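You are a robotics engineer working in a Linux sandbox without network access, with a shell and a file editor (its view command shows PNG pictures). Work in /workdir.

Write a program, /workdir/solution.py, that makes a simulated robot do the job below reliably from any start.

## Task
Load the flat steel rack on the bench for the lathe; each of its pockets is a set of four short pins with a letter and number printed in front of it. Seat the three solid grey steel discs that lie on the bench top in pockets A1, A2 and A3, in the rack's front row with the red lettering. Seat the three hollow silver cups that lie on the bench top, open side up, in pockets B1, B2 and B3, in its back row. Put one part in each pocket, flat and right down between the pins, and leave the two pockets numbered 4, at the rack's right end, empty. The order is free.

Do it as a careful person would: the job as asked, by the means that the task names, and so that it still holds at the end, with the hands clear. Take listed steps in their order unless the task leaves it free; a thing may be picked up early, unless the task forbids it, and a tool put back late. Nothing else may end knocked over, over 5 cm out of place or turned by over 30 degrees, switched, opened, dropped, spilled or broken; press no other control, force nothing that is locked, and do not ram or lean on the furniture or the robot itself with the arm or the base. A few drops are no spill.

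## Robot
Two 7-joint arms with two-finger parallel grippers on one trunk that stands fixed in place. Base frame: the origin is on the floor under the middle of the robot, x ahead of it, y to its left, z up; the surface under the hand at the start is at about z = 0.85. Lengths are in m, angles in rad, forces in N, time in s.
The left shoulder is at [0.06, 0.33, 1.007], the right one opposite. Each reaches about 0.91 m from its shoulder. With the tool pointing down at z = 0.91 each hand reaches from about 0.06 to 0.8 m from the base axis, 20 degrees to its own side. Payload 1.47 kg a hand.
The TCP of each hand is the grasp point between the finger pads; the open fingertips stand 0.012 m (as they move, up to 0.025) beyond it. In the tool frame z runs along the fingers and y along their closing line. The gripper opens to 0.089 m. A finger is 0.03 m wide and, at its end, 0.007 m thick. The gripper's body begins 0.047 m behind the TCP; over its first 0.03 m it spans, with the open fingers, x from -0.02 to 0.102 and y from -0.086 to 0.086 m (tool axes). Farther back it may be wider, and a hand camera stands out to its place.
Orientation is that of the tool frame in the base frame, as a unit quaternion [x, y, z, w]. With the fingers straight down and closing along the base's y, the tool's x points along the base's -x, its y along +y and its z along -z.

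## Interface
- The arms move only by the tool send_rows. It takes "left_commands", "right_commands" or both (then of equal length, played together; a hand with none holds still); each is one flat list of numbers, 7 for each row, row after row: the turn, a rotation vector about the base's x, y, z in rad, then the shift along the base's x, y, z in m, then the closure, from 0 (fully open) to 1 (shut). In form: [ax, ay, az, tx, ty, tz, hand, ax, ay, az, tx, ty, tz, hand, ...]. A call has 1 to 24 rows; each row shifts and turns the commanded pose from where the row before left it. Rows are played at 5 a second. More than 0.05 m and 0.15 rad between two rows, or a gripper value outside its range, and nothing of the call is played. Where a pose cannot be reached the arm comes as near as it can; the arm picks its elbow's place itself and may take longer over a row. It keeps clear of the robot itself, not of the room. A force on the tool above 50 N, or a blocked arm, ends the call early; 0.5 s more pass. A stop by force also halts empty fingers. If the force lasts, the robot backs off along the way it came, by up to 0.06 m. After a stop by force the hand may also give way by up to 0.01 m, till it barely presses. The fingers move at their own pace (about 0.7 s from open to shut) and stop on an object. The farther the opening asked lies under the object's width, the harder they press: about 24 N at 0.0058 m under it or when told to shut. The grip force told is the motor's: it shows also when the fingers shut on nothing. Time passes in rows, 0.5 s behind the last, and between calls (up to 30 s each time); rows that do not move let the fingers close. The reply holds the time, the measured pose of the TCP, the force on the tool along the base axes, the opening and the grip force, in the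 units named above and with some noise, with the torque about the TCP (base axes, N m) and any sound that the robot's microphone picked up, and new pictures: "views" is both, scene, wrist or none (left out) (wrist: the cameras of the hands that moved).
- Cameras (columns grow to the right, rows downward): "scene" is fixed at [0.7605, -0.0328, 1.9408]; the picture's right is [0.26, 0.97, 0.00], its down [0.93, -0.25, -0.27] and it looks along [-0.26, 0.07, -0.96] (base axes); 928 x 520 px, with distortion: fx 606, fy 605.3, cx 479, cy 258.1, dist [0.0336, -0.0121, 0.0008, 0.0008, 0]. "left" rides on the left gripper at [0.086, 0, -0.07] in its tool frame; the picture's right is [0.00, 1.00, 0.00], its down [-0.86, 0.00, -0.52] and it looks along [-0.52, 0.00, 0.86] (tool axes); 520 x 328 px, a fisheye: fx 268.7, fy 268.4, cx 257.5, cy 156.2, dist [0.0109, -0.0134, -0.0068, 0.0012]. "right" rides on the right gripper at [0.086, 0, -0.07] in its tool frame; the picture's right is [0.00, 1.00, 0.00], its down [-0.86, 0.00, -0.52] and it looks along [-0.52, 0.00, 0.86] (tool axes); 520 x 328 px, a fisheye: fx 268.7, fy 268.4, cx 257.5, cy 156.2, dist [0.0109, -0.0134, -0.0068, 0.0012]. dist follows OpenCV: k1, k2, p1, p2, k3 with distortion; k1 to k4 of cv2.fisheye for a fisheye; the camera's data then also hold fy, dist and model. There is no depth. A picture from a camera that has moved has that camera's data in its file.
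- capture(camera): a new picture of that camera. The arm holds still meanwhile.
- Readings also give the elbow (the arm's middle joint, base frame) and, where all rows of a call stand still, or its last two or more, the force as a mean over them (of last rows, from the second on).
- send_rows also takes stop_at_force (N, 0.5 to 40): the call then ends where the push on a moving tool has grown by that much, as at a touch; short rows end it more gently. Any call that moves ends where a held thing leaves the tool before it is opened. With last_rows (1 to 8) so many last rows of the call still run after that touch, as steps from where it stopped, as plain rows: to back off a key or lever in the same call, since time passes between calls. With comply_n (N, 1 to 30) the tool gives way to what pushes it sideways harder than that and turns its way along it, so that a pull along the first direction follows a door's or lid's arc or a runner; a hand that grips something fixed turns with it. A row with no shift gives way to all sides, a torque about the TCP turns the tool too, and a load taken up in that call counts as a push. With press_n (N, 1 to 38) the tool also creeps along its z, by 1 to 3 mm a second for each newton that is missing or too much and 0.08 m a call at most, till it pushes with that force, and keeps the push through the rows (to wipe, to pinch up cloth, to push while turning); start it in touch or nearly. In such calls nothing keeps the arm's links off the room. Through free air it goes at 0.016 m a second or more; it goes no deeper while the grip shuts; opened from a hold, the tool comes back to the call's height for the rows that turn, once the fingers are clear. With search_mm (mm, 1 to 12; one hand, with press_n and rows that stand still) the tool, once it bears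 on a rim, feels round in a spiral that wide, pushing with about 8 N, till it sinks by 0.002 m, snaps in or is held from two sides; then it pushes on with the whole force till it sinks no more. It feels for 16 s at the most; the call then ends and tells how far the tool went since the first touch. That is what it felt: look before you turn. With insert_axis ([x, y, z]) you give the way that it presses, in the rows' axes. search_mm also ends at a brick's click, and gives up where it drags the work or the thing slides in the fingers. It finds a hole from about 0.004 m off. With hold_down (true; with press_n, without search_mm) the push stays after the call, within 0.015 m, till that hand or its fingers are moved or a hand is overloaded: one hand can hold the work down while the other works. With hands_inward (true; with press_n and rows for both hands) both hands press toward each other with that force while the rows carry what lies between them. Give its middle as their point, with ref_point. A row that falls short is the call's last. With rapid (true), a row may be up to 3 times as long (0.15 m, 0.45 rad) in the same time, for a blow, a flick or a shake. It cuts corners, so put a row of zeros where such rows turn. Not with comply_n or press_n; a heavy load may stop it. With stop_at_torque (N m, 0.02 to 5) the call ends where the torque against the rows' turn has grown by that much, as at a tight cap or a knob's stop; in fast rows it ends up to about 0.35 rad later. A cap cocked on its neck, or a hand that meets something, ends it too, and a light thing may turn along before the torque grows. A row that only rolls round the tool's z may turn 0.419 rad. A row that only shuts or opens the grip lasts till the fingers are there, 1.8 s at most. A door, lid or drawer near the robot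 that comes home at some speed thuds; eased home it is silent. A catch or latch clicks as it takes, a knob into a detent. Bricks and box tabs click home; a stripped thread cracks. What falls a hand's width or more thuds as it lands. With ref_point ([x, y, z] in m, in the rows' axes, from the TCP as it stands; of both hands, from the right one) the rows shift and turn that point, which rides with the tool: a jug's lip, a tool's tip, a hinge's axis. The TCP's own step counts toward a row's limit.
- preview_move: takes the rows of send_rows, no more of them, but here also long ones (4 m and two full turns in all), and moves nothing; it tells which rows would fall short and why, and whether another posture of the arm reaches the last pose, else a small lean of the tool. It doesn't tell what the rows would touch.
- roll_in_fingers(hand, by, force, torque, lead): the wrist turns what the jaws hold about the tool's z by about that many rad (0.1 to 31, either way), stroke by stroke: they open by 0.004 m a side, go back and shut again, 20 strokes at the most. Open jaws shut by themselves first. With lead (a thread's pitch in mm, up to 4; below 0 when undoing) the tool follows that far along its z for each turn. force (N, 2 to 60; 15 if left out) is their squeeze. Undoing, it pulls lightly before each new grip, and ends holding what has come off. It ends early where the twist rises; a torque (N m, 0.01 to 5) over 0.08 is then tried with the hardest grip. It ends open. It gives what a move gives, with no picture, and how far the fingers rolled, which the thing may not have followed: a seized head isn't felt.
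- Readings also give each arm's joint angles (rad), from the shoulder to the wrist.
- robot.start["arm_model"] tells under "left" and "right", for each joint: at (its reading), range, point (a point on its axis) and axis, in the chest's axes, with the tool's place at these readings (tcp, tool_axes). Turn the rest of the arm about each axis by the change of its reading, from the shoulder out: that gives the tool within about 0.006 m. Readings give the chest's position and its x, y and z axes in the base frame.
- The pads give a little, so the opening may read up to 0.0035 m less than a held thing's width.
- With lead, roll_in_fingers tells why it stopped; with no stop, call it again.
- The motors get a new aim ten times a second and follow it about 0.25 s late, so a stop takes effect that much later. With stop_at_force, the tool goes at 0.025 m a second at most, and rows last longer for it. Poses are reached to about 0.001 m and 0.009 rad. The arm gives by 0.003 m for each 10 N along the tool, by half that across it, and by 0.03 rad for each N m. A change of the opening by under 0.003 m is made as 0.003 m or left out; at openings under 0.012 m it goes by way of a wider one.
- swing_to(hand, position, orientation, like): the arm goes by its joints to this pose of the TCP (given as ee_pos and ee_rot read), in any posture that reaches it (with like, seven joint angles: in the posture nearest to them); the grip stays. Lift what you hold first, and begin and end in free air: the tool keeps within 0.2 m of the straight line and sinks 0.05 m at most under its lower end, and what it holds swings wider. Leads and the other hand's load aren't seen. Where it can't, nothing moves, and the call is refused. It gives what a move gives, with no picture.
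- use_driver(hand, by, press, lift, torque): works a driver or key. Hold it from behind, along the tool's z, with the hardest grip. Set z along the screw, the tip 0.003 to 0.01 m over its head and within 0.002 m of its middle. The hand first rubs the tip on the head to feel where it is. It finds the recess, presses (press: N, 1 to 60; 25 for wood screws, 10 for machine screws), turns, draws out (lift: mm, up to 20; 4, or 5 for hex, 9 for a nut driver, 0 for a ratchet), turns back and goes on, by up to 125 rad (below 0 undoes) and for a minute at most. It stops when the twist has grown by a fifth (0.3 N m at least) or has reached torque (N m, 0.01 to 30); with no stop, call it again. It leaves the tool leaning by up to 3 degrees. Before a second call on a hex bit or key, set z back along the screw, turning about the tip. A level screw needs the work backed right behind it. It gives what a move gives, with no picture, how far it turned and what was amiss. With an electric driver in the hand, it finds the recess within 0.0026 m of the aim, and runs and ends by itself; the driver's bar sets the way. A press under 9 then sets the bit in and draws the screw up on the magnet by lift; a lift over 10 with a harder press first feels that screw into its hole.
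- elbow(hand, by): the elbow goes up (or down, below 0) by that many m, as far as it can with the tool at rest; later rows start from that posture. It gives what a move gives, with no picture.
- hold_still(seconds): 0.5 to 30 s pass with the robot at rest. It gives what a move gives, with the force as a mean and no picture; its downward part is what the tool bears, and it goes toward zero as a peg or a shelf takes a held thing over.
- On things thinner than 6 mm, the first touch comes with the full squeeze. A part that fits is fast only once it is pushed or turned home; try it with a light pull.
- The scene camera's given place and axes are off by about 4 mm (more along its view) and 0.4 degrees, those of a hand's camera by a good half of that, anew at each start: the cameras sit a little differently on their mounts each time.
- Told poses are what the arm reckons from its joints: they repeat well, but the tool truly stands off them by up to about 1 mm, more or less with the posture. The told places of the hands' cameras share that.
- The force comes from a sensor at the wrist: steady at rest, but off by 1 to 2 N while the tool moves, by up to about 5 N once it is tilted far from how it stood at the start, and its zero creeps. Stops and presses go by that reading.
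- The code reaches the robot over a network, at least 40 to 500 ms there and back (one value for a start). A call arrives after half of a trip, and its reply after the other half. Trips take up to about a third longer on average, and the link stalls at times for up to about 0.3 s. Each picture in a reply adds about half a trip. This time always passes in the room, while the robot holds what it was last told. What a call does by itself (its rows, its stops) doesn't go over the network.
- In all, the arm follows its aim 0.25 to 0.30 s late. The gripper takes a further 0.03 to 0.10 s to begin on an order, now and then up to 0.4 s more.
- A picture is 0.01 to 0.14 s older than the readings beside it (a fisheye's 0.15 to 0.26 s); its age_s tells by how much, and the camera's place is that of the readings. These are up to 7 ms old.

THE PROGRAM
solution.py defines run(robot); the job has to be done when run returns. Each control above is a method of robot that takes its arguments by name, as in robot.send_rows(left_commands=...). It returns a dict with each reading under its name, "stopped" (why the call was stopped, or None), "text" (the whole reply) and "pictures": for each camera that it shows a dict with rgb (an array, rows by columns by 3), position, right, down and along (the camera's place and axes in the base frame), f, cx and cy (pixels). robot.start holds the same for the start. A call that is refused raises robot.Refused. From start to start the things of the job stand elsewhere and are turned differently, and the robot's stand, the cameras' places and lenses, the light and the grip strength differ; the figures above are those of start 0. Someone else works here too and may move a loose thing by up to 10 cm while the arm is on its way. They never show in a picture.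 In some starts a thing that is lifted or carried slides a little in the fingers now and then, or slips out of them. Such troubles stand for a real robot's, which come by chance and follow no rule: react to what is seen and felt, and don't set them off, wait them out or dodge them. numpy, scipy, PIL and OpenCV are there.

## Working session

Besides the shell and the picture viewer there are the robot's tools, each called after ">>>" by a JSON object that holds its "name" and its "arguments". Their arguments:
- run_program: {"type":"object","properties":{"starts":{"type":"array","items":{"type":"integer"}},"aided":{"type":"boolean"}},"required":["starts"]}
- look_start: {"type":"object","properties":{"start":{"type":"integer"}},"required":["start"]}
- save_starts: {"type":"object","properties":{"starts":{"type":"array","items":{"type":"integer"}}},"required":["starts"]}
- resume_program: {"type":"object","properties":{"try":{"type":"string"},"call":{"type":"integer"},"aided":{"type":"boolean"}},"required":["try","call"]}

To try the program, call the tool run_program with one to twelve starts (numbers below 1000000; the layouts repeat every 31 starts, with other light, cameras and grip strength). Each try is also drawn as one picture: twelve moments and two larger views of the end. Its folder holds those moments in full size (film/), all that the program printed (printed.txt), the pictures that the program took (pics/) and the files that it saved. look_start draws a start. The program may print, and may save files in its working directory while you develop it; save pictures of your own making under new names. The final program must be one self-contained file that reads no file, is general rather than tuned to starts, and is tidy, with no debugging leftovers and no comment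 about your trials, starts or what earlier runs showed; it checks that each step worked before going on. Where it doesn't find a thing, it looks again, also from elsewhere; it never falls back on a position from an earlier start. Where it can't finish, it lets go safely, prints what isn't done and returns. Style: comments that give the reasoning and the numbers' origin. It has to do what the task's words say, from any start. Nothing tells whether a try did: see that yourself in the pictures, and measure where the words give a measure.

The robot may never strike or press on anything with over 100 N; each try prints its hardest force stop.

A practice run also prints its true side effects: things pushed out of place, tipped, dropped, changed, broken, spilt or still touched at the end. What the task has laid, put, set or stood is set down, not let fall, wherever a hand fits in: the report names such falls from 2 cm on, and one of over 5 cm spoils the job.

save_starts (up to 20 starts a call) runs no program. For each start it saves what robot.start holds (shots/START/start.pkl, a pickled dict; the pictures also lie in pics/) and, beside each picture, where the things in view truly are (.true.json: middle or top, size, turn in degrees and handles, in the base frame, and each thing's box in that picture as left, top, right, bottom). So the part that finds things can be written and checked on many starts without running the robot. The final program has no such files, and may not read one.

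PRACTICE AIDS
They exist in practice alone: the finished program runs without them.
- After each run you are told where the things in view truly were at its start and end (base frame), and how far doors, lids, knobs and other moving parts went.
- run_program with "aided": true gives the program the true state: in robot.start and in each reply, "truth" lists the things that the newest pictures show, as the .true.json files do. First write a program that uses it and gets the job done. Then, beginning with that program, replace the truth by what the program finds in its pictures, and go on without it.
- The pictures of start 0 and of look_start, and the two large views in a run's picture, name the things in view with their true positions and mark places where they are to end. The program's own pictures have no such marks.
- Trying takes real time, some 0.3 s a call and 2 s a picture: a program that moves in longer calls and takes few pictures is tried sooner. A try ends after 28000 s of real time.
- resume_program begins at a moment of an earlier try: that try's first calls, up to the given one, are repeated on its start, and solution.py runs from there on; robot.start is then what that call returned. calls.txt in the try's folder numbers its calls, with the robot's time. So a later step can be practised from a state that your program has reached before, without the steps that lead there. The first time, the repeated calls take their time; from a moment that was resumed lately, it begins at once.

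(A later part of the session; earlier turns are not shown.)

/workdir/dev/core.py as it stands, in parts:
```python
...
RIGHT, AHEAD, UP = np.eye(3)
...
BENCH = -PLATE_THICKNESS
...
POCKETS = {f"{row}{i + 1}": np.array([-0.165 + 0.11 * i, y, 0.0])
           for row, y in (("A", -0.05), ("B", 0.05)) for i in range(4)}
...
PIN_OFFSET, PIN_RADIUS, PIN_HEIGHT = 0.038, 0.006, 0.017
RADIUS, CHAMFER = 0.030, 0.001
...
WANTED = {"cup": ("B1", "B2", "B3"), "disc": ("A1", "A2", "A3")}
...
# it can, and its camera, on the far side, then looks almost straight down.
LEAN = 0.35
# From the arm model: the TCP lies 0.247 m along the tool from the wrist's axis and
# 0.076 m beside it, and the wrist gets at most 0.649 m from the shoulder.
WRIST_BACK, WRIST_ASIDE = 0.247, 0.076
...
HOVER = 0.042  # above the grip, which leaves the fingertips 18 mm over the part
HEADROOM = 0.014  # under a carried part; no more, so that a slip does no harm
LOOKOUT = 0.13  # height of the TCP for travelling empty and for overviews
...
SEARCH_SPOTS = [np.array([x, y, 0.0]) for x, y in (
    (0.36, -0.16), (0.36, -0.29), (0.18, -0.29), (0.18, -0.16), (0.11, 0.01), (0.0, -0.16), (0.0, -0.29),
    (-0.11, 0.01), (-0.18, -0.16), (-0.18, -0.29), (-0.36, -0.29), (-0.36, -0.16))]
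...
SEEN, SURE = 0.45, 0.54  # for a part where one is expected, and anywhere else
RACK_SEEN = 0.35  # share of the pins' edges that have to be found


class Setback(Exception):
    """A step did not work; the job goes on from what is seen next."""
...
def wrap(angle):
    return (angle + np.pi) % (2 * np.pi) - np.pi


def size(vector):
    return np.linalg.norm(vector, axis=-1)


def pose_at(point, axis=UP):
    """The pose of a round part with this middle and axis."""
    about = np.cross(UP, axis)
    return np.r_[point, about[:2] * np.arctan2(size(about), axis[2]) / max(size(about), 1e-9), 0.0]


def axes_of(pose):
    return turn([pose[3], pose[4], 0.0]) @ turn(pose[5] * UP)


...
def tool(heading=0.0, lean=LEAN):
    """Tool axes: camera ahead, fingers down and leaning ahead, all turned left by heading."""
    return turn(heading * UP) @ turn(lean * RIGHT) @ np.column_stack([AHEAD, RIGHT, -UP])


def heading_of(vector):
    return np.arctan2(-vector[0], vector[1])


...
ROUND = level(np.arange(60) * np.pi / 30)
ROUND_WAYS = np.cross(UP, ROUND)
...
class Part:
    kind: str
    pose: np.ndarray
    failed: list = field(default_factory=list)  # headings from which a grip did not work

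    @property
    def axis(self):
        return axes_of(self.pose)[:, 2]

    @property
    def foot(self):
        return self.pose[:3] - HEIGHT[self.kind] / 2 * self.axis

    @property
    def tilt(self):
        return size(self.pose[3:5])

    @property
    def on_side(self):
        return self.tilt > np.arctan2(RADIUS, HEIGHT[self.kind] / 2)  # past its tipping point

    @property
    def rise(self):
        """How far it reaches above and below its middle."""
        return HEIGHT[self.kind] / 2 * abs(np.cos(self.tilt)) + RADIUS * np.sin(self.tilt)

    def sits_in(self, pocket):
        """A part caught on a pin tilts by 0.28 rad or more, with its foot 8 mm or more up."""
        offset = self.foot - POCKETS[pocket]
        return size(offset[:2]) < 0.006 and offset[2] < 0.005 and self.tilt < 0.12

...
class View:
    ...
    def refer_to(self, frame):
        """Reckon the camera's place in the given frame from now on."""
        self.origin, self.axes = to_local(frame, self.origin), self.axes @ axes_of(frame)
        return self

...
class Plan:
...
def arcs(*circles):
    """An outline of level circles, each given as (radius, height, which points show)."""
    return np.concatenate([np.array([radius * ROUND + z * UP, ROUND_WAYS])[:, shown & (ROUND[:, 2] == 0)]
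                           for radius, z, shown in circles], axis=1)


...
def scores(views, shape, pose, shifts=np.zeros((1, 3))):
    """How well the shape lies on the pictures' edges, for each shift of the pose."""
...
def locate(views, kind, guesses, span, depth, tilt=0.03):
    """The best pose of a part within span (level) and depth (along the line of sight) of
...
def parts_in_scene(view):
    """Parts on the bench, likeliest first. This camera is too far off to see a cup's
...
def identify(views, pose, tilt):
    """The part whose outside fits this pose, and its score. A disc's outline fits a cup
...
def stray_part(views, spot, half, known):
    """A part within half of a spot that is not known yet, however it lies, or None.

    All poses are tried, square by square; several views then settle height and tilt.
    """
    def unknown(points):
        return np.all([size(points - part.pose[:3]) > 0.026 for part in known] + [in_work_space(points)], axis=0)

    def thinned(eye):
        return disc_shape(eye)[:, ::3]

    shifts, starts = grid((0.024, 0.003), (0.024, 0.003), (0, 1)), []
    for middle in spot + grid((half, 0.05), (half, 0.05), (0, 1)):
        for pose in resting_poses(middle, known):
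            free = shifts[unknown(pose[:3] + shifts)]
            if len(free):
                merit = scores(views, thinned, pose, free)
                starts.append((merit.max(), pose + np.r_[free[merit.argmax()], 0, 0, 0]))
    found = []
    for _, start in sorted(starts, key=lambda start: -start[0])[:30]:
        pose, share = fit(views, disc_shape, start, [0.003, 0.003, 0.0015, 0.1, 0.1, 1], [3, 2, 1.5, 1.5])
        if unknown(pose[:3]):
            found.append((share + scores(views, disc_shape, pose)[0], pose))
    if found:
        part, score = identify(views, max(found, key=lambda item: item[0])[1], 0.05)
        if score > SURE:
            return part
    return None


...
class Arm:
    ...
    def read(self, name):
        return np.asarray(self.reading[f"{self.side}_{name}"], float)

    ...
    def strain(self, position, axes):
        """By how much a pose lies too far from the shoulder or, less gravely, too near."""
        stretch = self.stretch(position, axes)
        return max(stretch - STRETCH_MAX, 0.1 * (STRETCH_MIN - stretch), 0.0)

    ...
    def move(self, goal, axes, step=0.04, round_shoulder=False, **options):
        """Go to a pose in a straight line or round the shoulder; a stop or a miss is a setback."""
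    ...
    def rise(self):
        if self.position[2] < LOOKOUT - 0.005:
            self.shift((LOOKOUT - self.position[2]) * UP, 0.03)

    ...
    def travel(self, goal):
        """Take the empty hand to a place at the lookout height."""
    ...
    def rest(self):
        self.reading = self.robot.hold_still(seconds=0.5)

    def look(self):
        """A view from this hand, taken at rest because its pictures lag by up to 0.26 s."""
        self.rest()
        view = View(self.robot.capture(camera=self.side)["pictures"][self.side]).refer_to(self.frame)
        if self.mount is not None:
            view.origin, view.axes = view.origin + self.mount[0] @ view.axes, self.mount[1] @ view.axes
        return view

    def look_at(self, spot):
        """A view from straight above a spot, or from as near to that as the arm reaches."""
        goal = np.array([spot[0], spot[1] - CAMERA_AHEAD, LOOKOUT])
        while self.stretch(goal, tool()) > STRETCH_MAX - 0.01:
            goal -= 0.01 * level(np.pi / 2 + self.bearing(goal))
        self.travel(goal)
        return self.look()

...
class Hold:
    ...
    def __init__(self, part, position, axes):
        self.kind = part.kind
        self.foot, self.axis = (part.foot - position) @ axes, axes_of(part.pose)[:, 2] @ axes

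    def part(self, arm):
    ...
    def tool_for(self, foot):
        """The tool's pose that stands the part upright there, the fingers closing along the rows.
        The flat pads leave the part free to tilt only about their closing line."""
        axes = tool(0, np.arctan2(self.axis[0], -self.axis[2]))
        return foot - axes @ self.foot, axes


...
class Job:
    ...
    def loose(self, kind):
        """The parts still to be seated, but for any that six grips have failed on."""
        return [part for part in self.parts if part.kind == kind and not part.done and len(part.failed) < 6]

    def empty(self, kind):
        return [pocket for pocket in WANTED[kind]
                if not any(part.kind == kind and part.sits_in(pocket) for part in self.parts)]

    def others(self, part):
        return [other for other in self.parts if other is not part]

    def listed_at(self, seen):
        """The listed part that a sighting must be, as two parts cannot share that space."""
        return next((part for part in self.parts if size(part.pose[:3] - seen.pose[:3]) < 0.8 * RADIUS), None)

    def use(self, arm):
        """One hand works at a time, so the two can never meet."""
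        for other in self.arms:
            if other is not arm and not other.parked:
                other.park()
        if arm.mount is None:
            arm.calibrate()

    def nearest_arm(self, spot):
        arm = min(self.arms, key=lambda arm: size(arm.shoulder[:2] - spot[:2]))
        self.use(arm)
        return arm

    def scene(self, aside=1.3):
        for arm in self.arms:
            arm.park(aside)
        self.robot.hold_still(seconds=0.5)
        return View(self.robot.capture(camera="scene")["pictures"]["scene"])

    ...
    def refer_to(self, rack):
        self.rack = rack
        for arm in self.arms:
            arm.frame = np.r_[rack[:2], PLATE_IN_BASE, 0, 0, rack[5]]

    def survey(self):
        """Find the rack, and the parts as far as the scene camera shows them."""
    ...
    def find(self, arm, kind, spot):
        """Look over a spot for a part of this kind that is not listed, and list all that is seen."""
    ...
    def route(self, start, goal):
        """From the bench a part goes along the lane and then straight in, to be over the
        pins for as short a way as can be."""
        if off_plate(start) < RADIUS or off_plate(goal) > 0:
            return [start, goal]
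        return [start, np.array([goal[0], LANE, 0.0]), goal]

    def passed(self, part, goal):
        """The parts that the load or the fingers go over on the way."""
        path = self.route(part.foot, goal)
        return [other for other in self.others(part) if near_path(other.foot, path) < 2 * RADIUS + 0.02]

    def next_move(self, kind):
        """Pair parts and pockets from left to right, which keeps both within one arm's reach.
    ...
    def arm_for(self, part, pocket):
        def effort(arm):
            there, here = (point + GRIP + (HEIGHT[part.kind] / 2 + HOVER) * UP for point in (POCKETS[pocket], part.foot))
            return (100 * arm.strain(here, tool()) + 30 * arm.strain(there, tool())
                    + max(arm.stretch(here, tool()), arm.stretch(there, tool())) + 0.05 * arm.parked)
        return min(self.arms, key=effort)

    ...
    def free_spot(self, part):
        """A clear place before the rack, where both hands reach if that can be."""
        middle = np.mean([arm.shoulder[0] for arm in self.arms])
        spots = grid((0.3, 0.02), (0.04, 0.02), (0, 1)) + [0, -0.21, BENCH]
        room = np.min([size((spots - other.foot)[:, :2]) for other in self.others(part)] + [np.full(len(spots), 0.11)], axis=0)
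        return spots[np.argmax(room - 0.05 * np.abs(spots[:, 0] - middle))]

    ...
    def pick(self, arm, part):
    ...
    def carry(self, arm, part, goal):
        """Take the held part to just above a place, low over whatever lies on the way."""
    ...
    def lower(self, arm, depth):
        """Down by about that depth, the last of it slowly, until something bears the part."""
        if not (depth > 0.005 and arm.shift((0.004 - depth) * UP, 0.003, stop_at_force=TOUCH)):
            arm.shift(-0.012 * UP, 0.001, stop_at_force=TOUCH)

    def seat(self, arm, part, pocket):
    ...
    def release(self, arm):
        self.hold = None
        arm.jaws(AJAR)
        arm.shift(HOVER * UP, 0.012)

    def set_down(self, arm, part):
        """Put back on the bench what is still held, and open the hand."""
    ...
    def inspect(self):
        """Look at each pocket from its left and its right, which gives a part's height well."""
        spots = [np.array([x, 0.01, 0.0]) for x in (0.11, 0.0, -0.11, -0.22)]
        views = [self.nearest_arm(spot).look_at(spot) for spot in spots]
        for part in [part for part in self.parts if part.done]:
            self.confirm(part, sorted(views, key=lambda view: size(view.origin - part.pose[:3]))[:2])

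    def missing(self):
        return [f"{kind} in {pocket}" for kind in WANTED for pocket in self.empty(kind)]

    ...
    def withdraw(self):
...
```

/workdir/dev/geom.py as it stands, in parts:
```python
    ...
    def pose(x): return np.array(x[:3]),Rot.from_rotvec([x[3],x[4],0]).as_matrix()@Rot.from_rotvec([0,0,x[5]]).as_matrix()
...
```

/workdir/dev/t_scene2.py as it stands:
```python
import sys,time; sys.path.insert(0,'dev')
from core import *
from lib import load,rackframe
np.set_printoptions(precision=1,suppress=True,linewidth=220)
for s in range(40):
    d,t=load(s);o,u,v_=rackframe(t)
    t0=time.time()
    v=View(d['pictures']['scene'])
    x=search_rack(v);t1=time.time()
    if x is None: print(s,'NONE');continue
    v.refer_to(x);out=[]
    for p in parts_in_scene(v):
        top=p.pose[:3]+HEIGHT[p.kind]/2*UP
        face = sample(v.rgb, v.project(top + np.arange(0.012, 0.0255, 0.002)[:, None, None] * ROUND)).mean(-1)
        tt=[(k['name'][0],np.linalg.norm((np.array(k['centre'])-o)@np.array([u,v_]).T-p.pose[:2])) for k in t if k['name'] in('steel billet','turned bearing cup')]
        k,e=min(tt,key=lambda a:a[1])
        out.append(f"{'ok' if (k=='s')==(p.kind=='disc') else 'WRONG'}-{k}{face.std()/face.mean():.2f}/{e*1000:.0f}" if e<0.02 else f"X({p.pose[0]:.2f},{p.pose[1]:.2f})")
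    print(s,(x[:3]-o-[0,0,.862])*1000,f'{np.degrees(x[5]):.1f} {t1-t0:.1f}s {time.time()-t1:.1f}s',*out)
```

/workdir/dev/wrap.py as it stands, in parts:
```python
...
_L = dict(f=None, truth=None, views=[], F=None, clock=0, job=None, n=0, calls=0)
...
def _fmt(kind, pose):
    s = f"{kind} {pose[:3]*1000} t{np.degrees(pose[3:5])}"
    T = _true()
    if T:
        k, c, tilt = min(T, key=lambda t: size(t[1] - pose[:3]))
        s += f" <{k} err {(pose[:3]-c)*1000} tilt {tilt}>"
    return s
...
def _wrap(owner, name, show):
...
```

```bash
cd /workdir; sed -n 800,1300p dev/core.py
```

```text
    def refer_to(self, rack):
        self.rack = rack
        for arm in self.arms:
            arm.frame = np.r_[rack[:2], PLATE_IN_BASE, 0, 0, rack[5]]

    def survey(self):
        """Find the rack, and the parts as far as the scene camera shows them."""
        rack = search_rack(View(self.robot.start["pictures"]["scene"]))
        if rack is not None:  # tells where "aside" is
            self.refer_to(rack)
        for view in self.rack_views():
            rack = search_rack(view)
            if rack is not None:
                self.refer_to(rack)
                if view.lens["model"] != "fisheye":
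                    self.parts = parts_in_scene(view.refer_to(rack))[:6]
                return
        raise Setback("the rack is not to be seen")

    def find(self, arm, kind, spot):
        """Look over a spot for a part of this kind that is not listed, and list all that is seen."""
        view, new = arm.look_at(spot), []
        for seen in flat_parts(view, spot):
            part = self.listed_at(seen)
            if part is None:
                new.append(seen)
            elif not part.done:
                part.pose = seen.pose
                if size((seen.pose[:3] - view.origin)[:2]) < 0.08:  # from aside, a rim's glare may pass for a bore
                    part.kind = seen.kind
        self.parts += new
        part = min(new, key=lambda part: size(part.pose[:2] - spot[:2]), default=None)
        if part is not None and size(part.pose[:2] - spot[:2]) < 0.13:
            # Only a part that touches neither the plate nor another part is sure to lie flat.
            if off_plate(part.pose) > RADIUS + 0.002 and all(
                    size(part.pose[:2] - other.pose[:2]) > 2 * RADIUS + 0.002 for other in self.others(part)):
                return part
            self.parts.remove(part)
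            kind, spot, half = part.kind, part.pose[:3], 0.02
        else:
            part, half = None, 0.12
        views = [view] + [arm.look_at(spot + [x, -0.04, 0]) for x in (-0.05, 0.05)]
        part = leaning_part(views, kind, spot, half, self.parts) or part
        if part is not None:
            self.parts.append(part)
        return part

    def search(self, kind):
        """Seek a part of this kind: among those that the scene camera shows and that are not listed,
        among those that may have been taken for the other kind, and then all over."""
        unlisted = [seen for seen in parts_in_scene(self.scene().refer_to(self.rack)) if not self.listed_at(seen)]
        doubtful = [part for other in WANTED for part in self.loose(other)]
        surplus = [part for part in doubtful if len(self.loose(part.kind)) > len(self.empty(part.kind))]
        for spot in [part.pose[:3] for part in surplus or unlisted + doubtful] + SEARCH_SPOTS:
            self.find(self.nearest_arm(spot), kind, spot)
            if self.loose(kind) or not self.empty(kind):
                return True
        return False

    # ---- planning

    def route(self, start, goal):
        """From the bench a part goes along the lane and then straight in, to be over the
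        pins for as short a way as can be."""
        if off_plate(start) < RADIUS or off_plate(goal) > 0:
            return [start, goal]
        return [start, np.array([goal[0], LANE, 0.0]), goal]

    def passed(self, part, goal):
        """The parts that the load or the fingers go over on the way."""
        path = self.route(part.foot, goal)
        return [other for other in self.others(part) if near_path(other.foot, path) < 2 * RADIUS + 0.02]

    def next_move(self, kind):
        """Pair parts and pockets from left to right, which keeps both within one arm's reach.
        A part astray on the rack goes first, then the one with the freest way."""
        parts, pockets = self.loose(kind), self.empty(kind)
        cost = [[(part.foot[0] - POCKETS[pocket][0]) ** 2 for pocket in pockets] for part in parts]
        pairs = [(parts[i], pockets[j]) for i, j in zip(*linear_sum_assignment(cost))]
        return min(pairs, key=lambda pair: (len(pair[0].failed) // 3, off_plate(pair[0].foot) > RADIUS,
                                            len(self.passed(pair[0], POCKETS[pair[1]]))))

    def arm_for(self, part, pocket):
        def effort(arm):
            there, here = (point + GRIP + (HEIGHT[part.kind] / 2 + HOVER) * UP for point in (POCKETS[pocket], part.foot))
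            return (100 * arm.strain(here, tool()) + 30 * arm.strain(there, tool())
                    + max(arm.stretch(here, tool()), arm.stretch(there, tool())) + 0.05 * arm.parked)
        return min(self.arms, key=effort)

    def plan_grip(self, arm, part):
        """The tool's axes, and the TCP from the part's middle, that give the fingers most room.

        The usual grip is preferred; where that is crowded the hand turns about the part's
        axis, grips it higher up or leans otherwise.
        """
        tilted, others = axes_of(part.pose) if part.tilt > 0.08 else np.eye(3), self.others(part)
        best = np.inf, None, None
        for heading in np.linspace(-1.6, 1.6, 33):
            for lean in (LEAN, 0.1):
                axes = tilted @ tool(heading, lean)
                for higher in (0.0, 0.005, 0.010):
                    offset = tilted @ turn(heading * UP) @ (GRIP * [1, lean / LEAN, 1] + higher * UP)
                    place = part.pose[:3] + offset
                    points = place + GRIPPER @ axes.T
                    cost = (crowding(np.concatenate([points, points + 0.012 * tilted[:, 2]]), others)
                            + 3 * max(arm.strain(place + up * tilted[:, 2], axes) for up in (0, HOVER))
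                            + 0.002 * abs(heading) + 0.5 * higher + 0.02 * (LEAN - lean)
                            + 0.05 * max(abs(heading - arm.bearing(place)) - 2.0, 0)  # the last joint's range
                            + sum(0.01 * max(1 - abs(heading - tried) / 0.5, 0) for tried in part.failed))
                    if cost < best[0]:
                        best = cost, axes, offset
        return best[1:]

    def free_spot(self, part):
        """A clear place before the rack, where both hands reach if that can be."""
        middle = np.mean([arm.shoulder[0] for arm in self.arms])
        spots = grid((0.3, 0.02), (0.04, 0.02), (0, 1)) + [0, -0.21, BENCH]
        room = np.min([size((spots - other.foot)[:, :2]) for other in self.others(part)] + [np.full(len(spots), 0.11)], axis=0)
        return spots[np.argmax(room - 0.05 * np.abs(spots[:, 0] - middle))]

    # ---- handling

    def follow(self, arm, part):
        """Look at a part from close by; returns how far it is from where it was thought to be."""
        pose, score = locate([arm.look()], part.kind, [part.pose], 0.014, 0.003)
        if score < SEEN:
            raise Setback(f"the {part.kind} is no longer where it was seen")
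        moved, part.pose = size(pose[:2] - part.pose[:2]), pose
        return moved

    def pick(self, arm, part):
        axes, offset = self.plan_grip(arm, part)
        outward = axes_of(part.pose)[:, 2] if part.tilt > 0.08 else UP
        height = part.pose[2]  # kept from the overview, as the close looks tell it less well
        on_bench = part.foot[2] < BENCH + 0.004

        def grip_place():
            return np.r_[part.pose[:2], height] + offset

        try:
            arm.move(np.r_[(grip_place() + HOVER * outward)[:2], LOOKOUT], axes)
            # Aim, look and aim again, until two looks agree: the part may have been moved.
            for looks in range(8):
                arm.move(grip_place() + HOVER * outward, axes, 0.02)
                if self.follow(arm, part) < 0.001 and looks > 0:
                    break
            else:
                raise Setback(f"the {part.kind} keeps moving")
            arm.move(grip_place(), axes, 0.005, stop_at_force=TOUCH)
            if self.follow(arm, part) > 0.004:
                raise Setback(f"the {part.kind} is not between the fingers")
            hold = Hold(part, arm.position, arm.axes)
            arm.jaws(1)
            if not arm.holds_part:
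                raise Setback(f"the fingers did not close on the {part.kind}")
        except Setback:
            part.failed.append(heading_of(axes[:, 0]))
            arm.jaws(AJAR)
            arm.shift(max(HOVER - (arm.position - grip_place()) @ outward, 0) * outward, 0.01)
            raise
        self.hold = hold
        if not on_bench:  # draw it out from between the pins along its own axis
            arm.shift(0.02 * outward, 0.005, stop_at_force=25)

    def carry(self, arm, part, goal):
        """Take the held part to just above a place, low over whatever lies on the way."""
        height = HEADROOM + max([PIN_HEIGHT] + [other.top for other in self.passed(part, goal)])
        start, *way = self.route(part.foot, goal)
        lowest = self.hold.part(arm).foot[2] - RADIUS * np.sin(part.tilt)
        try:
            arm.move(arm.position + max(height - lowest, 0) * UP, arm.axes, 0.012)
            for point in way:
                arm.move(*self.hold.tool_for(np.r_[point[:2], height]), 0.025)
        finally:
            part.pose = self.hold.part(arm).pose

    def sight(self, arm, part):
        """Measure the held part and the rack in one picture; returns the rack's seeming pose."""
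        view = arm.look()
        if not arm.holds_part:
            raise Setback(f"the {part.kind} has left the fingers")
        expected = self.hold.part(arm).pose
        pose, score = locate([view], part.kind, [expected], 0.009, 0.01, tilt=0.06)
        if score < SEEN + 0.1:  # it may have swung about the fingers' closing line
            guesses = [expected + np.r_[0, 0, 0, angle * arm.axes[:2, 1], 0] for angle in (0, -0.15, 0.15, -0.3, 0.3)]
            pose, score = locate([view], part.kind, guesses, 0.014, 0.015, tilt=0.1)
        rack = fit_rack(view, 0.003)
        if score < SEEN or rack is None:
            raise Setback(f"the held {part.kind} cannot be seen against the pins")
        part.pose = pose
        self.hold = Hold(part, arm.position, arm.axes)
        return rack

    def lower(self, arm, depth):
        """Down by about that depth, the last of it slowly, until something bears the part."""
        if not (depth > 0.005 and arm.shift((0.004 - depth) * UP, 0.003, stop_at_force=TOUCH)):
            arm.shift(-0.012 * UP, 0.001, stop_at_force=TOUCH)

    def seat(self, arm, part, pocket):
        for attempt in range(4):
            for _ in range(5):
                rack = self.sight(arm, part)
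                goal = to_world(rack, POCKETS[pocket])
                if size((goal - part.foot)[:2]) < 0.0007 and part.tilt < 0.04 + 0.02 * attempt:
                    break
                position, axes = self.hold.tool_for(goal + (PIN_HEIGHT + HEADROOM / 2) * UP)
                arm.move(position, axes, 0.01)
            self.lower(arm, self.hold.part(arm).foot[2] - goal[2])
            rack = self.sight(arm, part)
            foot = to_local(rack, part.foot)
            if size((foot - POCKETS[pocket])[:2]) < 0.004 and foot[2] < PIN_HEIGHT / 2:
                return
            arm.shift(max(PIN_HEIGHT + HEADROOM / 2 - foot[2], 0.003) * UP, 0.005)
        raise Setback(f"the {part.kind} does not go down into {pocket}")

    def release(self, arm):
        self.hold = None
        arm.jaws(AJAR)
        arm.shift(HOVER * UP, 0.012)

    def set_down(self, arm, part):
        """Put back on the bench what is still held, and open the hand."""
        arm.rest()
        try:
            if arm.holds_part:
                self.carry(arm, part, self.free_spot(part))
        finally:
            if arm.read("grip_width") > 0.003 and arm.read("gripper_force") > 5:
                self.lower(arm, self.hold.part(arm).foot[2] - BENCH)
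            part.pose = pose_at(np.r_[self.hold.part(arm).foot[:2], BENCH + HEIGHT[part.kind] / 2])
            self.release(arm)

    def load(self, listed, pocket):
        arm = self.arm_for(listed, pocket)
        self.use(arm)
        self.parts.remove(listed)  # it is listed again where it is seen
        part = self.find(arm, listed.kind, listed.pose[:3])
        if part is None or part.done or part.kind != listed.kind or size(part.pose[:2] - listed.pose[:2]) > 0.03:
            return  # things are not as they were thought to be: plan anew
        part.failed = listed.failed
        self.pick(arm, part)
        try:
            if arm.strain(*self.hold.tool_for(POCKETS[pocket] + (PIN_HEIGHT + HEADROOM) * UP)) > 0.004:
                raise Setback(f"{pocket} is out of reach with this hand and grip")
            self.carry(arm, part, POCKETS[pocket])
            self.seat(arm, part, pocket)
        except (Setback, self.robot.Refused):
            self.set_down(arm, part)
            raise
        self.release(arm)
        self.confirm(part, [arm.look()])

    def confirm(self, part, views):
        """A part counts as seated only if it is seen so; else it is sought anew."""
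        part.pose, score = locate(views, part.kind, [part.pose], 0.005, 0.006, tilt=0.06)
        if score < SEEN or not part.done:
            print(f"Looking again: a {part.kind} is not seen flat in its pocket")
            self.parts.remove(part)
            self.find(self.nearest_arm(part.pose), part.kind, part.pose[:3])

    def inspect(self):
        """Look at each pocket from its left and its right, which gives a part's height well."""
        spots = [np.array([x, 0.01, 0.0]) for x in (0.11, 0.0, -0.11, -0.22)]
        views = [self.nearest_arm(spot).look_at(spot) for spot in spots]
        for part in [part for part in self.parts if part.done]:
            self.confirm(part, sorted(views, key=lambda view: size(view.origin - part.pose[:3]))[:2])

    def missing(self):
        return [f"{kind} in {pocket}" for kind in WANTED for pocket in self.empty(kind)]

    def work(self):
        self.survey()
        for _ in range(3):
            for kind in WANTED:
                for _ in range(15):
                    try:
                        if not self.empty(kind) or not (self.loose(kind) or self.search(kind)):
                            break
                        if self.empty(kind):
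                            self.load(*self.next_move(kind))
                    except (Setback, self.robot.Refused) as setback:
                        print(f"Trying again: {setback}")
            self.inspect()
            if not self.missing():
                return

    def withdraw(self):
        for arm in self.arms:
            try:
                if not arm.parked:
                    arm.park()
            except (Setback, self.robot.Refused) as setback:
                print(f"Not parked: {setback}")


def run(robot):
    job = Job(robot)
    try:
        job.work()
    except (Setback, robot.Refused) as setback:
        print(f"Giving up: {setback}")
    job.withdraw()
    missing = job.missing()
    print("Not done: " + ", ".join(missing) if missing else "All six parts are seated.")
```

```bash
cd /workdir; cat dev/wrap.py; echo ------; cat dev/drop.py; echo ------; cat dev/mk.sh; echo -----; cat dev/t_stray.py; ls runs
```

```text
# ======================= DEV WRAPPER =======================
import pickle as _pk, time as _time, traceback as _tb
np.set_printoptions(precision=1, suppress=True, linewidth=200)
_L = dict(f=None, truth=None, views=[], F=None, clock=0, job=None, n=0, calls=0)
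def _log(*a):
    print(f"[{_L['calls']} {_L['clock']:.1f}]", *a, file=_L['f'], flush=True)
def _true():
    if not _L['truth'] or _L['F'] is None: return []
    return [('cup' if 'cup' in t['name'] else 'disc', to_local(_L['F'], np.array(t['centre'], float)), t['tilt'])
            for t in _L['truth'] if t['name'] in ('steel billet', 'turned bearing cup')]
def _fmt(kind, pose):
    s = f"{kind} {pose[:3]*1000} t{np.degrees(pose[3:5])}"
    T = _true()
    if T:
        k, c, tilt = min(T, key=lambda t: size(t[1] - pose[:3]))
        s += f" <{k} err {(pose[:3]-c)*1000} tilt {tilt}>"
    return s
class _Robot:
    def __init__(s, r):
        s._r = r; s.start = r.start; s.Refused = r.Refused
        for t in r.start.get('truth', []):
            if t['name'] == 'rack pocket a1':
                y = np.radians(t['yaw']); o = np.array(t['top']) + 0.165 * level(y) + 0.05 * level(y + np.pi / 2)
                _L['F'] = np.r_[o, 0, 0, y]
    def __getattr__(s, name):
        def call(**kw):
            _L['calls'] += 1
            try: r = getattr(s._r, name)(**kw)
            except s.Refused as e:
                _log('REFUSED', name, e); raise
            _L['clock'] = r.get('clock', _L['clock'])
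            if name == 'capture':
                _L['truth'] = r.get('truth'); _L['n'] += 1
            if name == 'send_rows':
                h = 'left' if 'left_commands' in kw else 'right'
                ex = [l for l in r['text'].split('\n') if l and not l.startswith(('left', 'right', 'clock', 'chest', 'truth'))]
                _log('   rows', h, len(kw[h + '_commands']) // 7, {k: v for k, v in kw.items() if 'commands' not in k} or '', r[h + '_ee_pos'], 'q', np.array(r[h + '_joint angles']), 'F', r[h + '_force'], r[h + '_grip_width'], r[h + '_gripper_force'], '!!' + str(ex)[:300] if ex else '')
            return r
        return call
def _wrap(owner, name, show):
    f = owner[name] if isinstance(owner, dict) else getattr(owner, name)
    def g(*a, **k):
        _L['depth'] = _L.get('depth', 0) + (name in ('flat_parts', 'leaning_part')); t0 = _time.process_time()
        try: r = f(*a, **k)
        except Setback as e:
            if name in ('load', 'survey', 'search', 'inspect'): _log('SETBACK', name, e)
            raise
        finally: _L['depth'] -= (name in ('flat_parts', 'leaning_part'))
        m = show(r, *a, **k)
        if m: _log(name, m, f'({_time.process_time()-t0:.1f}s)')
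        return r
    if isinstance(owner, dict): owner[name] = g
    else: setattr(owner, name, g)
def _look(v, arm):
    _L['views'].append(dict(n=_L['n'], side=arm.side, pic=v.lens, origin=v.origin, axes=v.axes, true=_true(), tcp=arm.position, tool=arm.axes, frame=arm.frame, F=_L['F'], caller=_tb.extract_stack()[-4].name + '/' + _tb.extract_stack()[-3].name))
    return f"#{_L['n']} {arm.side} {arm.position*1000}"
_G = globals()
_wrap(_G, 'locate', lambda r, *a, **k: None if _L['depth'] and len(a[0]) == 1 else f"{r[1]:.2f} " + _fmt(a[1], r[0]))
_wrap(_G, 'fit_rack', lambda r, *a: 'None' if r is None else str(r * 1000))
_wrap(_G, 'search_rack', lambda r, *a: 'None' if r is None else str(r * 1000))
_wrap(_G, 'flat_parts', lambda r, v, *a: '; '.join(f"{scores([v],SHAPES[p.kind],p.pose)[0]:.2f} " + _fmt(p.kind, p.pose) for p in r) or 'none')
_wrap(_G, 'parts_in_scene', lambda r, *a: '; '.join(_fmt(p.kind, p.pose) for p in r) or 'none')
_wrap(_G, 'leaning_part', lambda r, *a: 'None' if r is None else _fmt(r.kind, r.pose))
_wrap(Arm, 'look', _look)
_wrap(Job, 'next_move', lambda r, *a: '=========== ' + _fmt(r[0].kind, r[0].pose) + ' -> ' + r[1])
_wrap(Job, 'plan_grip', lambda r, *a: f"heading {heading_of(r[0][:,0]):.2f} z {r[0][:,2]*100} offset {r[1]*1000}")
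for _n in ('load', 'survey', 'search', 'inspect'): _wrap(Job, _n, lambda r, *a: 'ended')
_run = run
def run(robot):
    _L['f'] = open('log.txt', 'w')
    try: _run(_Robot(robot))
    except Exception:
        _log(_tb.format_exc()); raise
    finally: _pk.dump(_L['views'], open('views.pkl', 'wb'))
------

# ======================= DEV DROP TEST =======================
_rng = np.random.default_rng(SEED)
_drops = dict(n=0, last=False)
_carry = Job.carry
def _dropping(self, arm, part, goal):
    from_bench = off_plate(part.foot) > RADIUS
    if off_plate(goal) > 0 or _drops['n'] >= NDROPS or (not from_bench and _rng.random() < 0.6):
        return _carry(self, arm, part, goal)
    _drops['n'] += 1
    y = _rng.uniform(-0.125, goal[1] - 0.005)
    _carry(self, arm, part, np.array([goal[0] + _rng.normal() * 0.003, LANE, 0.0]))
    n = int((y - LANE) / 0.025) + 1
    to_base = axes_of(arm.frame); step = to_base @ ((y - LANE) / n * AHEAD)
    rows = [[0, 0, 0, *step, 1]] * n + [[0, 0, 0, *step, 0.1]] * 1
    arm.closure = 0.1
    arm.reading = arm.robot.send_rows(**{arm.side + '_commands': np.ravel(rows).tolist()})
    _log('DROP at', y)
    raise Setback('test drop')
Job.carry = _dropping
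------
#!/bin/bash
# mk.sh            -> logged version;  mk.sh SEED NDROPS -> drop test
cd /workdir
cat dev/core.py dev/wrap.py > solution.py
if [ -n "$1" ]; then echo "SEED, NDROPS = $1, $2" >> solution.py; cat dev/drop.py >> solution.py; fi
python3 -c "import solution"
-----
import sys,time,pickle; sys.path.insert(0,'dev')
import core
from core import *
np.set_printoptions(precision=1,suppress=True,linewidth=220)
r=sys.argv[1];L=pickle.load(open(f'runs/{r}/views.pkl','rb'));V={v['n']:v for v in L}
def mk(v):
    w=View(v['pic']);w.origin,w.axes=v['origin'],v['axes'];return w
_id=core.identify
def idf(views,pose,tilt):
    p,s=_id(views,pose,tilt);global last;last=(p,s,scores(views,bore_shape,pose)[0],fit(views,disc_shape,pose,[1e-4]*6,[1.5])[1]);return p,s
core.identify=idf
for n in map(int,sys.argv[2].split(',')):
    views=[mk(V[n+i]) for i in range(3)];T=V[n]['true'];spot=np.r_[views[0].origin[:2],0]
    odd=[t for t in T if t[2]>3 or t[1][2]>0.02]
    tgt=min(odd,key=lambda t:size(t[1]-spot),default=None)
    if tgt is not None and np.abs(tgt[1]-spot)[:2].max()>0.125: tgt=None
    known=[Part(t[0],pose_at(t[1])) for t in T if t is not tgt]
    t0=time.time();last=None;p=stray_part(views,spot,0.1,known)
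    q,s,b,sh=last
    print(n,f'{time.time()-t0:.0f}s','want',None if tgt is None else (tgt[0],(tgt[1]-spot)*1000,tgt[2]),'got',p is not None,q.kind,f'{s:.2f} bore {b:.2f} share {sh:.2f}',(q.pose[:3]-(tgt[1] if tgt else 0))*1000,f'tilt {np.degrees(q.tilt):.0f}',np.degrees(q.pose[3:5]),flush=True)
003_start5
004_start21
004_start5
004_start6
005_start0
005_start2
006_start0
006_start21
006_start5
006_start6
007_start1
```

```bash
cd /workdir; cat > dev/ed1.py <<'EOF'
s=open('dev/core.py').read()
def rep(a,b):
    global s
    assert s.count(a)==1,(s.count(a),a)
    s=s.replace(a,b)
def between(a,b,new):
    global s
    i=s.index(a); j=s.index(b,i)
    s=s[:i]+new+s[j:]

rep('''RACK_SEEN = 0.35  # share of the pins' edges that have to be found
''','''EDGES_MET = 0.35  # share of a fitted outline that has to lie on edges; clutter gives 0.25
''')
s=s.replace('RACK_SEEN','EDGES_MET')
rep('''LEAN = 0.35
''','''LEAN = 0.35
LEAN_LIMITS = -0.21, 1.08  # beyond these the gripper's body would come down on the bench
''')
rep('''    return np.concatenate([np.array([radius * ROUND + z * UP, ROUND_WAYS])[:, shown & (ROUND[:, 2] == 0)]
                           for radius, z, shown in circles], axis=1)
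''','''    return np.concatenate([np.array([radius * ROUND + z * UP, ROUND_WAYS])[:, np.broadcast_to(shown, len(ROUND))]
                           for radius, z, shown in circles], axis=1)
''')
rep('''        if unknown(pose[:3]):
            found.append((share + scores(views, disc_shape, pose)[0], pose))
''','''        if share > EDGES_MET and unknown(pose[:3]):
            found.append((share + scores(views, disc_shape, pose)[0], pose))
''')
rep('''        if score > SURE:
            return part
    return None
''','''        if score > SURE and unknown(part.pose[:3]):
            return part
    return None
''')
rep('''        self.foot, self.axis = (part.foot - position) @ axes, axes_of(part.pose)[:, 2] @ axes
''','''        self.foot, self.axis = (part.foot - position) @ axes, part.axis @ axes
''')
rep('''        axes = tool(0, np.arctan2(self.axis[0], -self.axis[2]))
''','''        axes = tool(0, np.clip(np.arctan2(self.axis[0], -self.axis[2]), *LEAN_LIMITS))
''')
between('''        self.parts += new
''','''    # ---- planning''','''        self.parts += new

        def unlikeness(part):
            return size(part.pose[:2] - spot[:2]) + 0.1 * (part.kind != kind)

        part, half = min((part for part in new if unlikeness(part) < 0.13), key=unlikeness, default=None), 0.1
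        if part is not None:
            if all(size(part.pose[:2] - other.pose[:2]) > 2 * RADIUS + 0.002 for other in self.others(part)):
                return part
            self.parts.remove(part)  # it touches another part, so it may not lie flat after all
            spot, half = part.pose[:3], 0.0
        views = [view] + [arm.look_at(spot + [x, -0.025, 0]) for x in (-0.05, 0.05)]
        part = stray_part(views, spot, half, self.parts) or part
        if part is not None:
            if part.on_side:
                part = self.read_end(arm, kind, part)
            self.parts.append(part)
        return part

    def read_end(self, arm, kind, part):
        """From above, the two ends of a part on its side look alike, so look at the far one.
        If no bore shows there, it is the part that is sought, and a cup is open at the near end."""
        far = part.axis * np.copysign(1, part.axis[1])
        arm.travel(np.r_[part.pose[:2], LOOKOUT])
        arm.move(part.pose[:3] + (RADIUS + HOVER) * UP, tool(heading_of(far), LEAN_LIMITS[0]), 0.02)
        seen, _ = identify([arm.look()], pose_at(part.pose[:3], far), 0.05)
        arm.rise()
        if seen.kind == "cup" or kind == "disc":
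            return Part(seen.kind, pose_at(part.pose[:3], far))
        return Part(kind, pose_at(part.pose[:3], -far))

    def search(self, kind):
        """Seek a part of this kind: among those that the scene camera shows and that are not listed,
        among those that may have been taken for the other kind, and then all over."""
        lacking = self.lacking(kind)
        unlisted = [seen for seen in parts_in_scene(self.scene().refer_to(self.rack)) if not self.listed_at(seen)]
        doubtful = [part for other in WANTED if other != kind for part in self.loose(other)]
        surplus = [part for part in doubtful if self.lacking(part.kind) < 0]
        for spot in [part.pose[:3] for part in surplus or unlisted + doubtful] + SEARCH_SPOTS:
            self.find(self.nearest_arm(spot), kind, spot)
            if self.lacking(kind) < lacking:
                return True
        return False

''')
rep('''    def others(self, part):
''','''    def lacking(self, kind):
        return len(self.empty(kind)) - len(self.loose(kind))

    def others(self, part):
''')
rep('''        tilted, others = axes_of(part.pose) if part.tilt > 0.08 else np.eye(3), self.others(part)
''','''        if part.on_side:
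            # Taken at one limit of the lean and set down at the other, it turns 74 degrees
            # towards upright, and settles flat when the fingers open.
            open_ahead = part.axis[1] > 0
            axes = tool(heading_of(part.axis if open_ahead else -part.axis), LEAN_LIMITS[not open_ahead])
            return axes, -0.011 * axes[:, 2]
        tilted, others = axes_of(part.pose) if part.tilt > 0.08 else np.eye(3), self.others(part)
''')
rep('''        room = np.min([size((spots - other.foot)[:, :2]) for other in self.others(part)] + [np.full(len(spots), 0.11)], axis=0)
        return spots[np.argmax(room - 0.05 * np.abs(spots[:, 0] - middle))]
''','''        room = np.full(len(spots), 0.15)  # enough for the gripper at any lean
        for other in self.others(part):
            room = np.minimum(room, size((spots - other.foot)[:, :2]))
        return spots[np.argmax(room - 0.05 * np.abs(spots[:, 0] - middle))]
''')
rep('''        outward = axes_of(part.pose)[:, 2] if part.tilt > 0.08 else UP
''','''        outward = part.axis if part.tilt > 0.08 and not part.on_side else UP
''')
rep('''        height = HEADROOM + max([PIN_HEIGHT] + [other.top for other in self.passed(part, goal)])
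        start, *way = self.route(part.foot, goal)
        lowest = self.hold.part(arm).foot[2] - RADIUS * np.sin(part.tilt)
        try:
            arm.move(arm.position + max(height - lowest, 0) * UP, arm.axes, 0.012)
            for point in way:
                arm.move(*self.hold.tool_for(np.r_[point[:2], height]), 0.025)
        finally:
            part.pose = self.hold.part(arm).pose
''','''        height = HEADROOM + max([PIN_HEIGHT] + [other.highest for other in self.passed(part, goal)])
        way = self.route(part.foot, goal)[1:]
        arm.move(arm.position + max(height - self.hold.part(arm).lowest, 0) * UP, arm.axes, 0.012)
        for point in way:
            arm.move(*self.hold.tool_for(np.r_[point[:2], height]), 0.025)
''')
rep('''    def sits_in(self, pocket):
''','''    @property
    def lowest(self):
        return self.pose[2] - self.rise

    @property
    def highest(self):
        return self.pose[2] + self.rise

    def sits_in(self, pocket):
''')
between('''    def set_down(self, arm, part):
''','''    def inspect(self):''','''    def set_down(self, arm, part):
        """Put on the bench what is still held, open the hand and see where the part is."""
        try:
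            arm.rest()
            part.pose = self.hold.part(arm).pose
            if arm.holds_part:
                self.carry(arm, part, self.free_spot(part))
        finally:
            part.pose = self.hold.part(arm).pose
            if arm.read("grip_width") > 0.003 and arm.read("gripper_force") > 5:
                self.lower(arm, part.lowest - BENCH)
            self.parts.remove(part)
            self.release(arm)
        self.find(arm, part.kind, part.pose[:3])

    def refind(self, arm, listed):
        """A part is listed anew where it is seen, or not at all."""
        self.parts.remove(listed)
        part = self.find(arm, listed.kind, listed.pose[:3])
        if part is not None:
            part.failed = listed.failed
        return part

    def load(self, listed, pocket):
        arm = self.arm_for(listed, pocket)
        self.use(arm)
        part = self.refind(arm, listed)
        if part is None or part.done or part.kind != listed.kind or size(part.pose[:2] - listed.pose[:2]) > 0.03:
            return  # things are not as they were thought to be: plan anew
        self.pick(arm, part)
        try:
            if part.on_side:
                raise Setback(f"the {part.kind} lay on its side and has to be laid flat first")
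            if arm.strain(*self.hold.tool_for(POCKETS[pocket] + (PIN_HEIGHT + HEADROOM) * UP)) > 0.004:
                raise Setback(f"{pocket} is out of reach with this hand and grip")
            self.carry(arm, part, POCKETS[pocket])
            self.seat(arm, part, pocket)
        except (Setback, self.robot.Refused):
            self.set_down(arm, part)
            raise
        self.release(arm)
        self.confirm(part, [arm.look()])

    def confirm(self, part, views):
        """A part counts as seated only if it is seen so; else it is sought anew."""
        part.pose, score = locate(views, part.kind, [part.pose], 0.005, 0.006, tilt=0.06)
        if score < SEEN or not part.done:
            print(f"Looking again: a {part.kind} is not seen flat in its pocket")
            self.refind(self.nearest_arm(part.pose), part)

''')
between('''    def work(self):
''','''    def withdraw(self):''','''    def fill(self, kind):
        """Seat the parts of one kind. One that is unaccounted for is sought first, as it may
        lie in the way of the others."""
        worth_seeking = True
        for _ in range(20):
            try:
                if worth_seeking and self.lacking(kind) > 0:
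                    worth_seeking = self.search(kind)
                elif self.loose(kind) and self.empty(kind):
                    self.load(*self.next_move(kind))
                else:
                    return
            except (Setback, self.robot.Refused) as setback:
                print(f"Trying again: {setback}")

    def work(self):
        self.survey()
        for _ in range(3):
            for kind in WANTED:
                self.fill(kind)
            self.inspect()
            if not self.missing():
                return

''')
open('dev/core.py','w').write(s)

s=open('dev/wrap.py').read()
s=s.replace('leaning_part','stray_part')
rep('''            _L['calls'] += 1
''','''            _L['calls'] += 1
            if _L['calls'] > 520: raise RuntimeError('dev call limit')
''')
rep('''_wrap(Arm, 'look', _look)
''','''_wrap(Arm, 'look', _look)
_wrap(Job, 'read_end', lambda r, *a: _fmt(r.kind, r.pose))
_wrap(Job, 'free_spot', lambda r, *a: str(r * 1000))
''')
open('dev/wrap.py','w').write(s)
EOF
python3 dev/ed1.py && cd dev && python3 -c "import core" && grep -n "def set_down" -A 32 core.py
```

```text
1051:    def set_down(self, arm, part):
1052-        """Put on the bench what is still held, open the hand and see where the part is."""
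1053-        try:
1054-            arm.rest()
1055-            part.pose = self.hold.part(arm).pose
1056-            if arm.holds_part:
1057-                self.carry(arm, part, self.free_spot(part))
1058-        finally:
1059-            part.pose = self.hold.part(arm).pose
1060-            if arm.read("grip_width") > 0.003 and arm.read("gripper_force") > 5:
1061-                self.lower(arm, part.lowest - BENCH)
1062-            self.parts.remove(part)
1063-            self.release(arm)
1064-        self.find(arm, part.kind, part.pose[:3])
1065-
1066-    def refind(self, arm, listed):
1067-        """A part is listed anew where it is seen, or not at all."""
1068-        self.parts.remove(listed)
1069-        part = self.find(arm, listed.kind, listed.pose[:3])
1070-        if part is not None:
1071-            part.failed = listed.failed
1072-        return part
1073-
1074-    def load(self, listed, pocket):
1075-        arm = self.arm_for(listed, pocket)
1076-        self.use(arm)
1077-        part = self.refind(arm, listed)
1078-        if part is None or part.done or part.kind != listed.kind or size(part.pose[:2] - listed.pose[:2]) > 0.03:
1079-            return  # things are not as they were thought to be: plan anew
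1080-        self.pick(arm, part)
1081-        try:
1082-            if part.on_side:
1083-                raise Setback(f"the {part.kind} lay on its side and has to be laid flat first")
```

```bash
cd /workdir; cat > dev/ed2.py <<'EOF'
s=open('dev/core.py').read()
def rep(a,b):
    global s
    assert s.count(a)==1,(s.count(a),a)
    s=s.replace(a,b)
rep('''        try:
            arm.rest()
            part.pose = self.hold.part(arm).pose
            if arm.holds_part:
                self.carry(arm, part, self.free_spot(part))
        finally:
            part.pose = self.hold.part(arm).pose
            if arm.read("grip_width") > 0.003 and arm.read("gripper_force") > 5:
                self.lower(arm, part.lowest - BENCH)
            self.parts.remove(part)
            self.release(arm)
        self.find(arm, part.kind, part.pose[:3])

    def refind(self, arm, listed):
        """A part is listed anew where it is seen, or not at all."""
        self.parts.remove(listed)
        part = self.find(arm, listed.kind, listed.pose[:3])
        if part is not None:
            part.failed = listed.failed
        return part

''','''        arm.rest()
        part.pose = self.hold.part(arm).pose
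        try:
            if arm.holds_part:
                self.carry(arm, part, self.free_spot(part))
        finally:
            part.pose = self.hold.part(arm).pose
            if arm.read("grip_width") > 0.003 and arm.read("gripper_force") > 5:
                self.lower(arm, part.lowest - BENCH)
            self.release(arm)
        self.refind(arm, part)

''')
rep('''    def search(self, kind):
''','''    def refind(self, arm, listed):
        """A part is listed anew where it is seen, or not at all."""
        self.parts.remove(listed)
        part = self.find(arm, listed.kind, listed.pose[:3])
        if part is not None:
            part.failed = listed.failed
        return part

    def search(self, kind):
''')
open('dev/core.py','w').write(s)
EOF
python3 dev/ed2.py; export OMP_NUM_THREADS=1 OPENBLAS_NUM_THREADS=1; cat dev/t_flat2.py; (python3 dev/t_scene2.py > dev/o_scene.txt 2>&1 &) ; timeout 500 python3 dev/t_flat2.py 006_start0 006_start5 006_start21 006_start6 2>&1 | tail -40
```

```text
import sys,time,pickle; sys.path.insert(0,'dev')
import core
from core import *
np.set_printoptions(precision=1,suppress=True,linewidth=220)
E={};nv=0
for r in sys.argv[1:]:
  for v in pickle.load(open(f'runs/{r}/views.pkl','rb')):
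    if not v['caller'].startswith(('find','inspect')):continue
    w=View(v['pic']);w.origin,w.axes=v['origin'],v['axes'];nv+=1
    T=v['true'];hit=set();out=[]
    for p in flat_parts(w,w.origin):
        j=np.argmin([size(c-p.pose[:3]) for k,c,t in T]);k,c,t=T[j];d=size((c-w.origin)[:2])
        s=scores([w],SHAPES[p.kind],p.pose)[0]
        if size(c-p.pose[:3])<0.02:
            hit.add(j);E.setdefault((k,d<0.13),[]).append([size((c-p.pose[:3])[:2])*1000,s*100,100*scores([w],bore_shape,p.pose)[0]])
            if k!=p.kind or size(c-p.pose[:3])>0.005:out.append(f"{'' if k==p.kind else 'WRONG'} {k} {s:.2f} e{(p.pose[:3]-c)*1000} d{d:.2f}")
        else: out.append(f"X {p.kind} {s:.2f} {p.pose[:2]*1000};")
    out+=[f'MISS {k} {(c-w.origin)[:2]*1000};' for j,(k,c,t) in enumerate(T) if j not in hit and size((c-w.origin)[:2])<0.12 and w.shows(w.project(c+0.03*ROUND+0.014*UP)).all()]
    if out:print(r,v['n'],*out)
print(nv)
for k in E: print(k,len(E[k]),np.percentile(E[k],[0,5,50,95,100],axis=0).T)
006_start0 21  disc 0.55 e[ 8.4 11.9  0. ] d0.15
006_start0 68 MISS cup [-55.1  38.9]; MISS disc [-55.1 -60.1];
006_start0 69 MISS cup [-55.8  39.1]; MISS cup [54.2 38.1]; MISS disc [-55.8 -61.9]; MISS disc [ 54.2 -60.9];
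006_start0 70 MISS cup [-56.   39.9]; MISS cup [55.  39.9]; MISS disc [-55.  -60.1]; MISS disc [ 55.  -61.1];
006_start0 72 MISS cup [53.5 40.2]; MISS disc [ 54.5 -59.8];
006_start5 52 MISS cup [-55.1  40.1]; MISS disc [-55.1 -59.9];
006_start5 53 MISS cup [-55.6  40.1]; MISS cup [54.4 40.1]; MISS disc [-55.6 -59.9]; MISS disc [ 54.4 -59.9];
006_start5 54 MISS cup [-53.6  38.1]; MISS cup [55.4 39.1]; MISS disc [-54.6 -60.9]; MISS disc [ 55.4 -60.9];
006_start5 55 MISS cup [55.1 38.7]; MISS disc [ 54.1 -60.3];
006_start21 6  disc 0.53 e[-7.9 10.1  0. ] d0.15
006_start21 56 MISS cup [-56.1  39.6]; MISS disc [-56.1 -61.4];
006_start21 57 MISS cup [-56.4  38.9]; MISS cup [53.6 38.9]; MISS disc [-56.4 -62.1]; MISS disc [ 53.6 -62.1];
006_start21 58 MISS cup [-55.7  38.9]; MISS cup [54.3 39.9]; MISS disc [-54.7 -60.1]; MISS disc [ 54.3 -61.1];
006_start21 59 MISS cup [54.5 38.9]; MISS disc [ 55.5 -60.1];
006_start6 133 MISS cup [-55.5  37.4]; MISS disc [-56.2 -62.3];
006_start6 134 MISS cup [-54.3  39.5]; MISS cup [55.3 38.8]; MISS disc [-55.  -60.2]; MISS disc [ 54.6 -60.9];
006_start6 135 MISS cup [-55.   39.9]; MISS cup [55.3 39.9]; MISS disc [ 54.6 -59.8];
006_start6 136 MISS cup [54.5 39.4];
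006_start6 218 MISS cup [-56.2  38.8]; MISS disc [-56.9 -60.9];
006_start6 219 MISS cup [-54.7  39.3]; MISS cup [54.9 38.5]; MISS disc [-55.5 -60.4]; MISS disc [ 54.2 -61.2];
006_start6 220 MISS cup [-54.9  39.2]; MISS cup [55.4 39.2]; MISS disc [ 54.7 -60.5];
006_start6 221 MISS cup [54.8 39.3];
006_start6 298 MISS cup [-56.5  40.1]; MISS disc [-57.2 -59.6];
006_start6 299 MISS cup [-54.   39.1]; MISS cup [55.6 38.4]; MISS disc [-54.8 -60.6]; MISS disc [ 54.8 -61.3];
006_start6 300 MISS cup [-56.1  38.4]; MISS cup [54.2 38.4]; MISS disc [ 53.5 -61.3];
006_start6 301 MISS cup [54.6 41. ];
105
('cup', np.True_) 16 [[ 0.2  0.2  0.6  1.9  2.1]
 [68.8 69.6 77.5 86.1 92.3]
 [61.3 61.4 71.8 82.9 93.9]]
('disc', np.True_) 23 [[ 0.3  0.4  1.1  1.9  2.1]
 [61.2 74.  89.6 94.8 97.1]
 [-8.7 -6.4  7.9 26.  29.1]]
('disc', np.False_) 5 [[ 0.7  0.7  2.2 14.2 14.6]
 [52.8 53.3 61.2 80.6 85. ]
 [ 4.5  5.1 15.2 43.5 48.5]]
```

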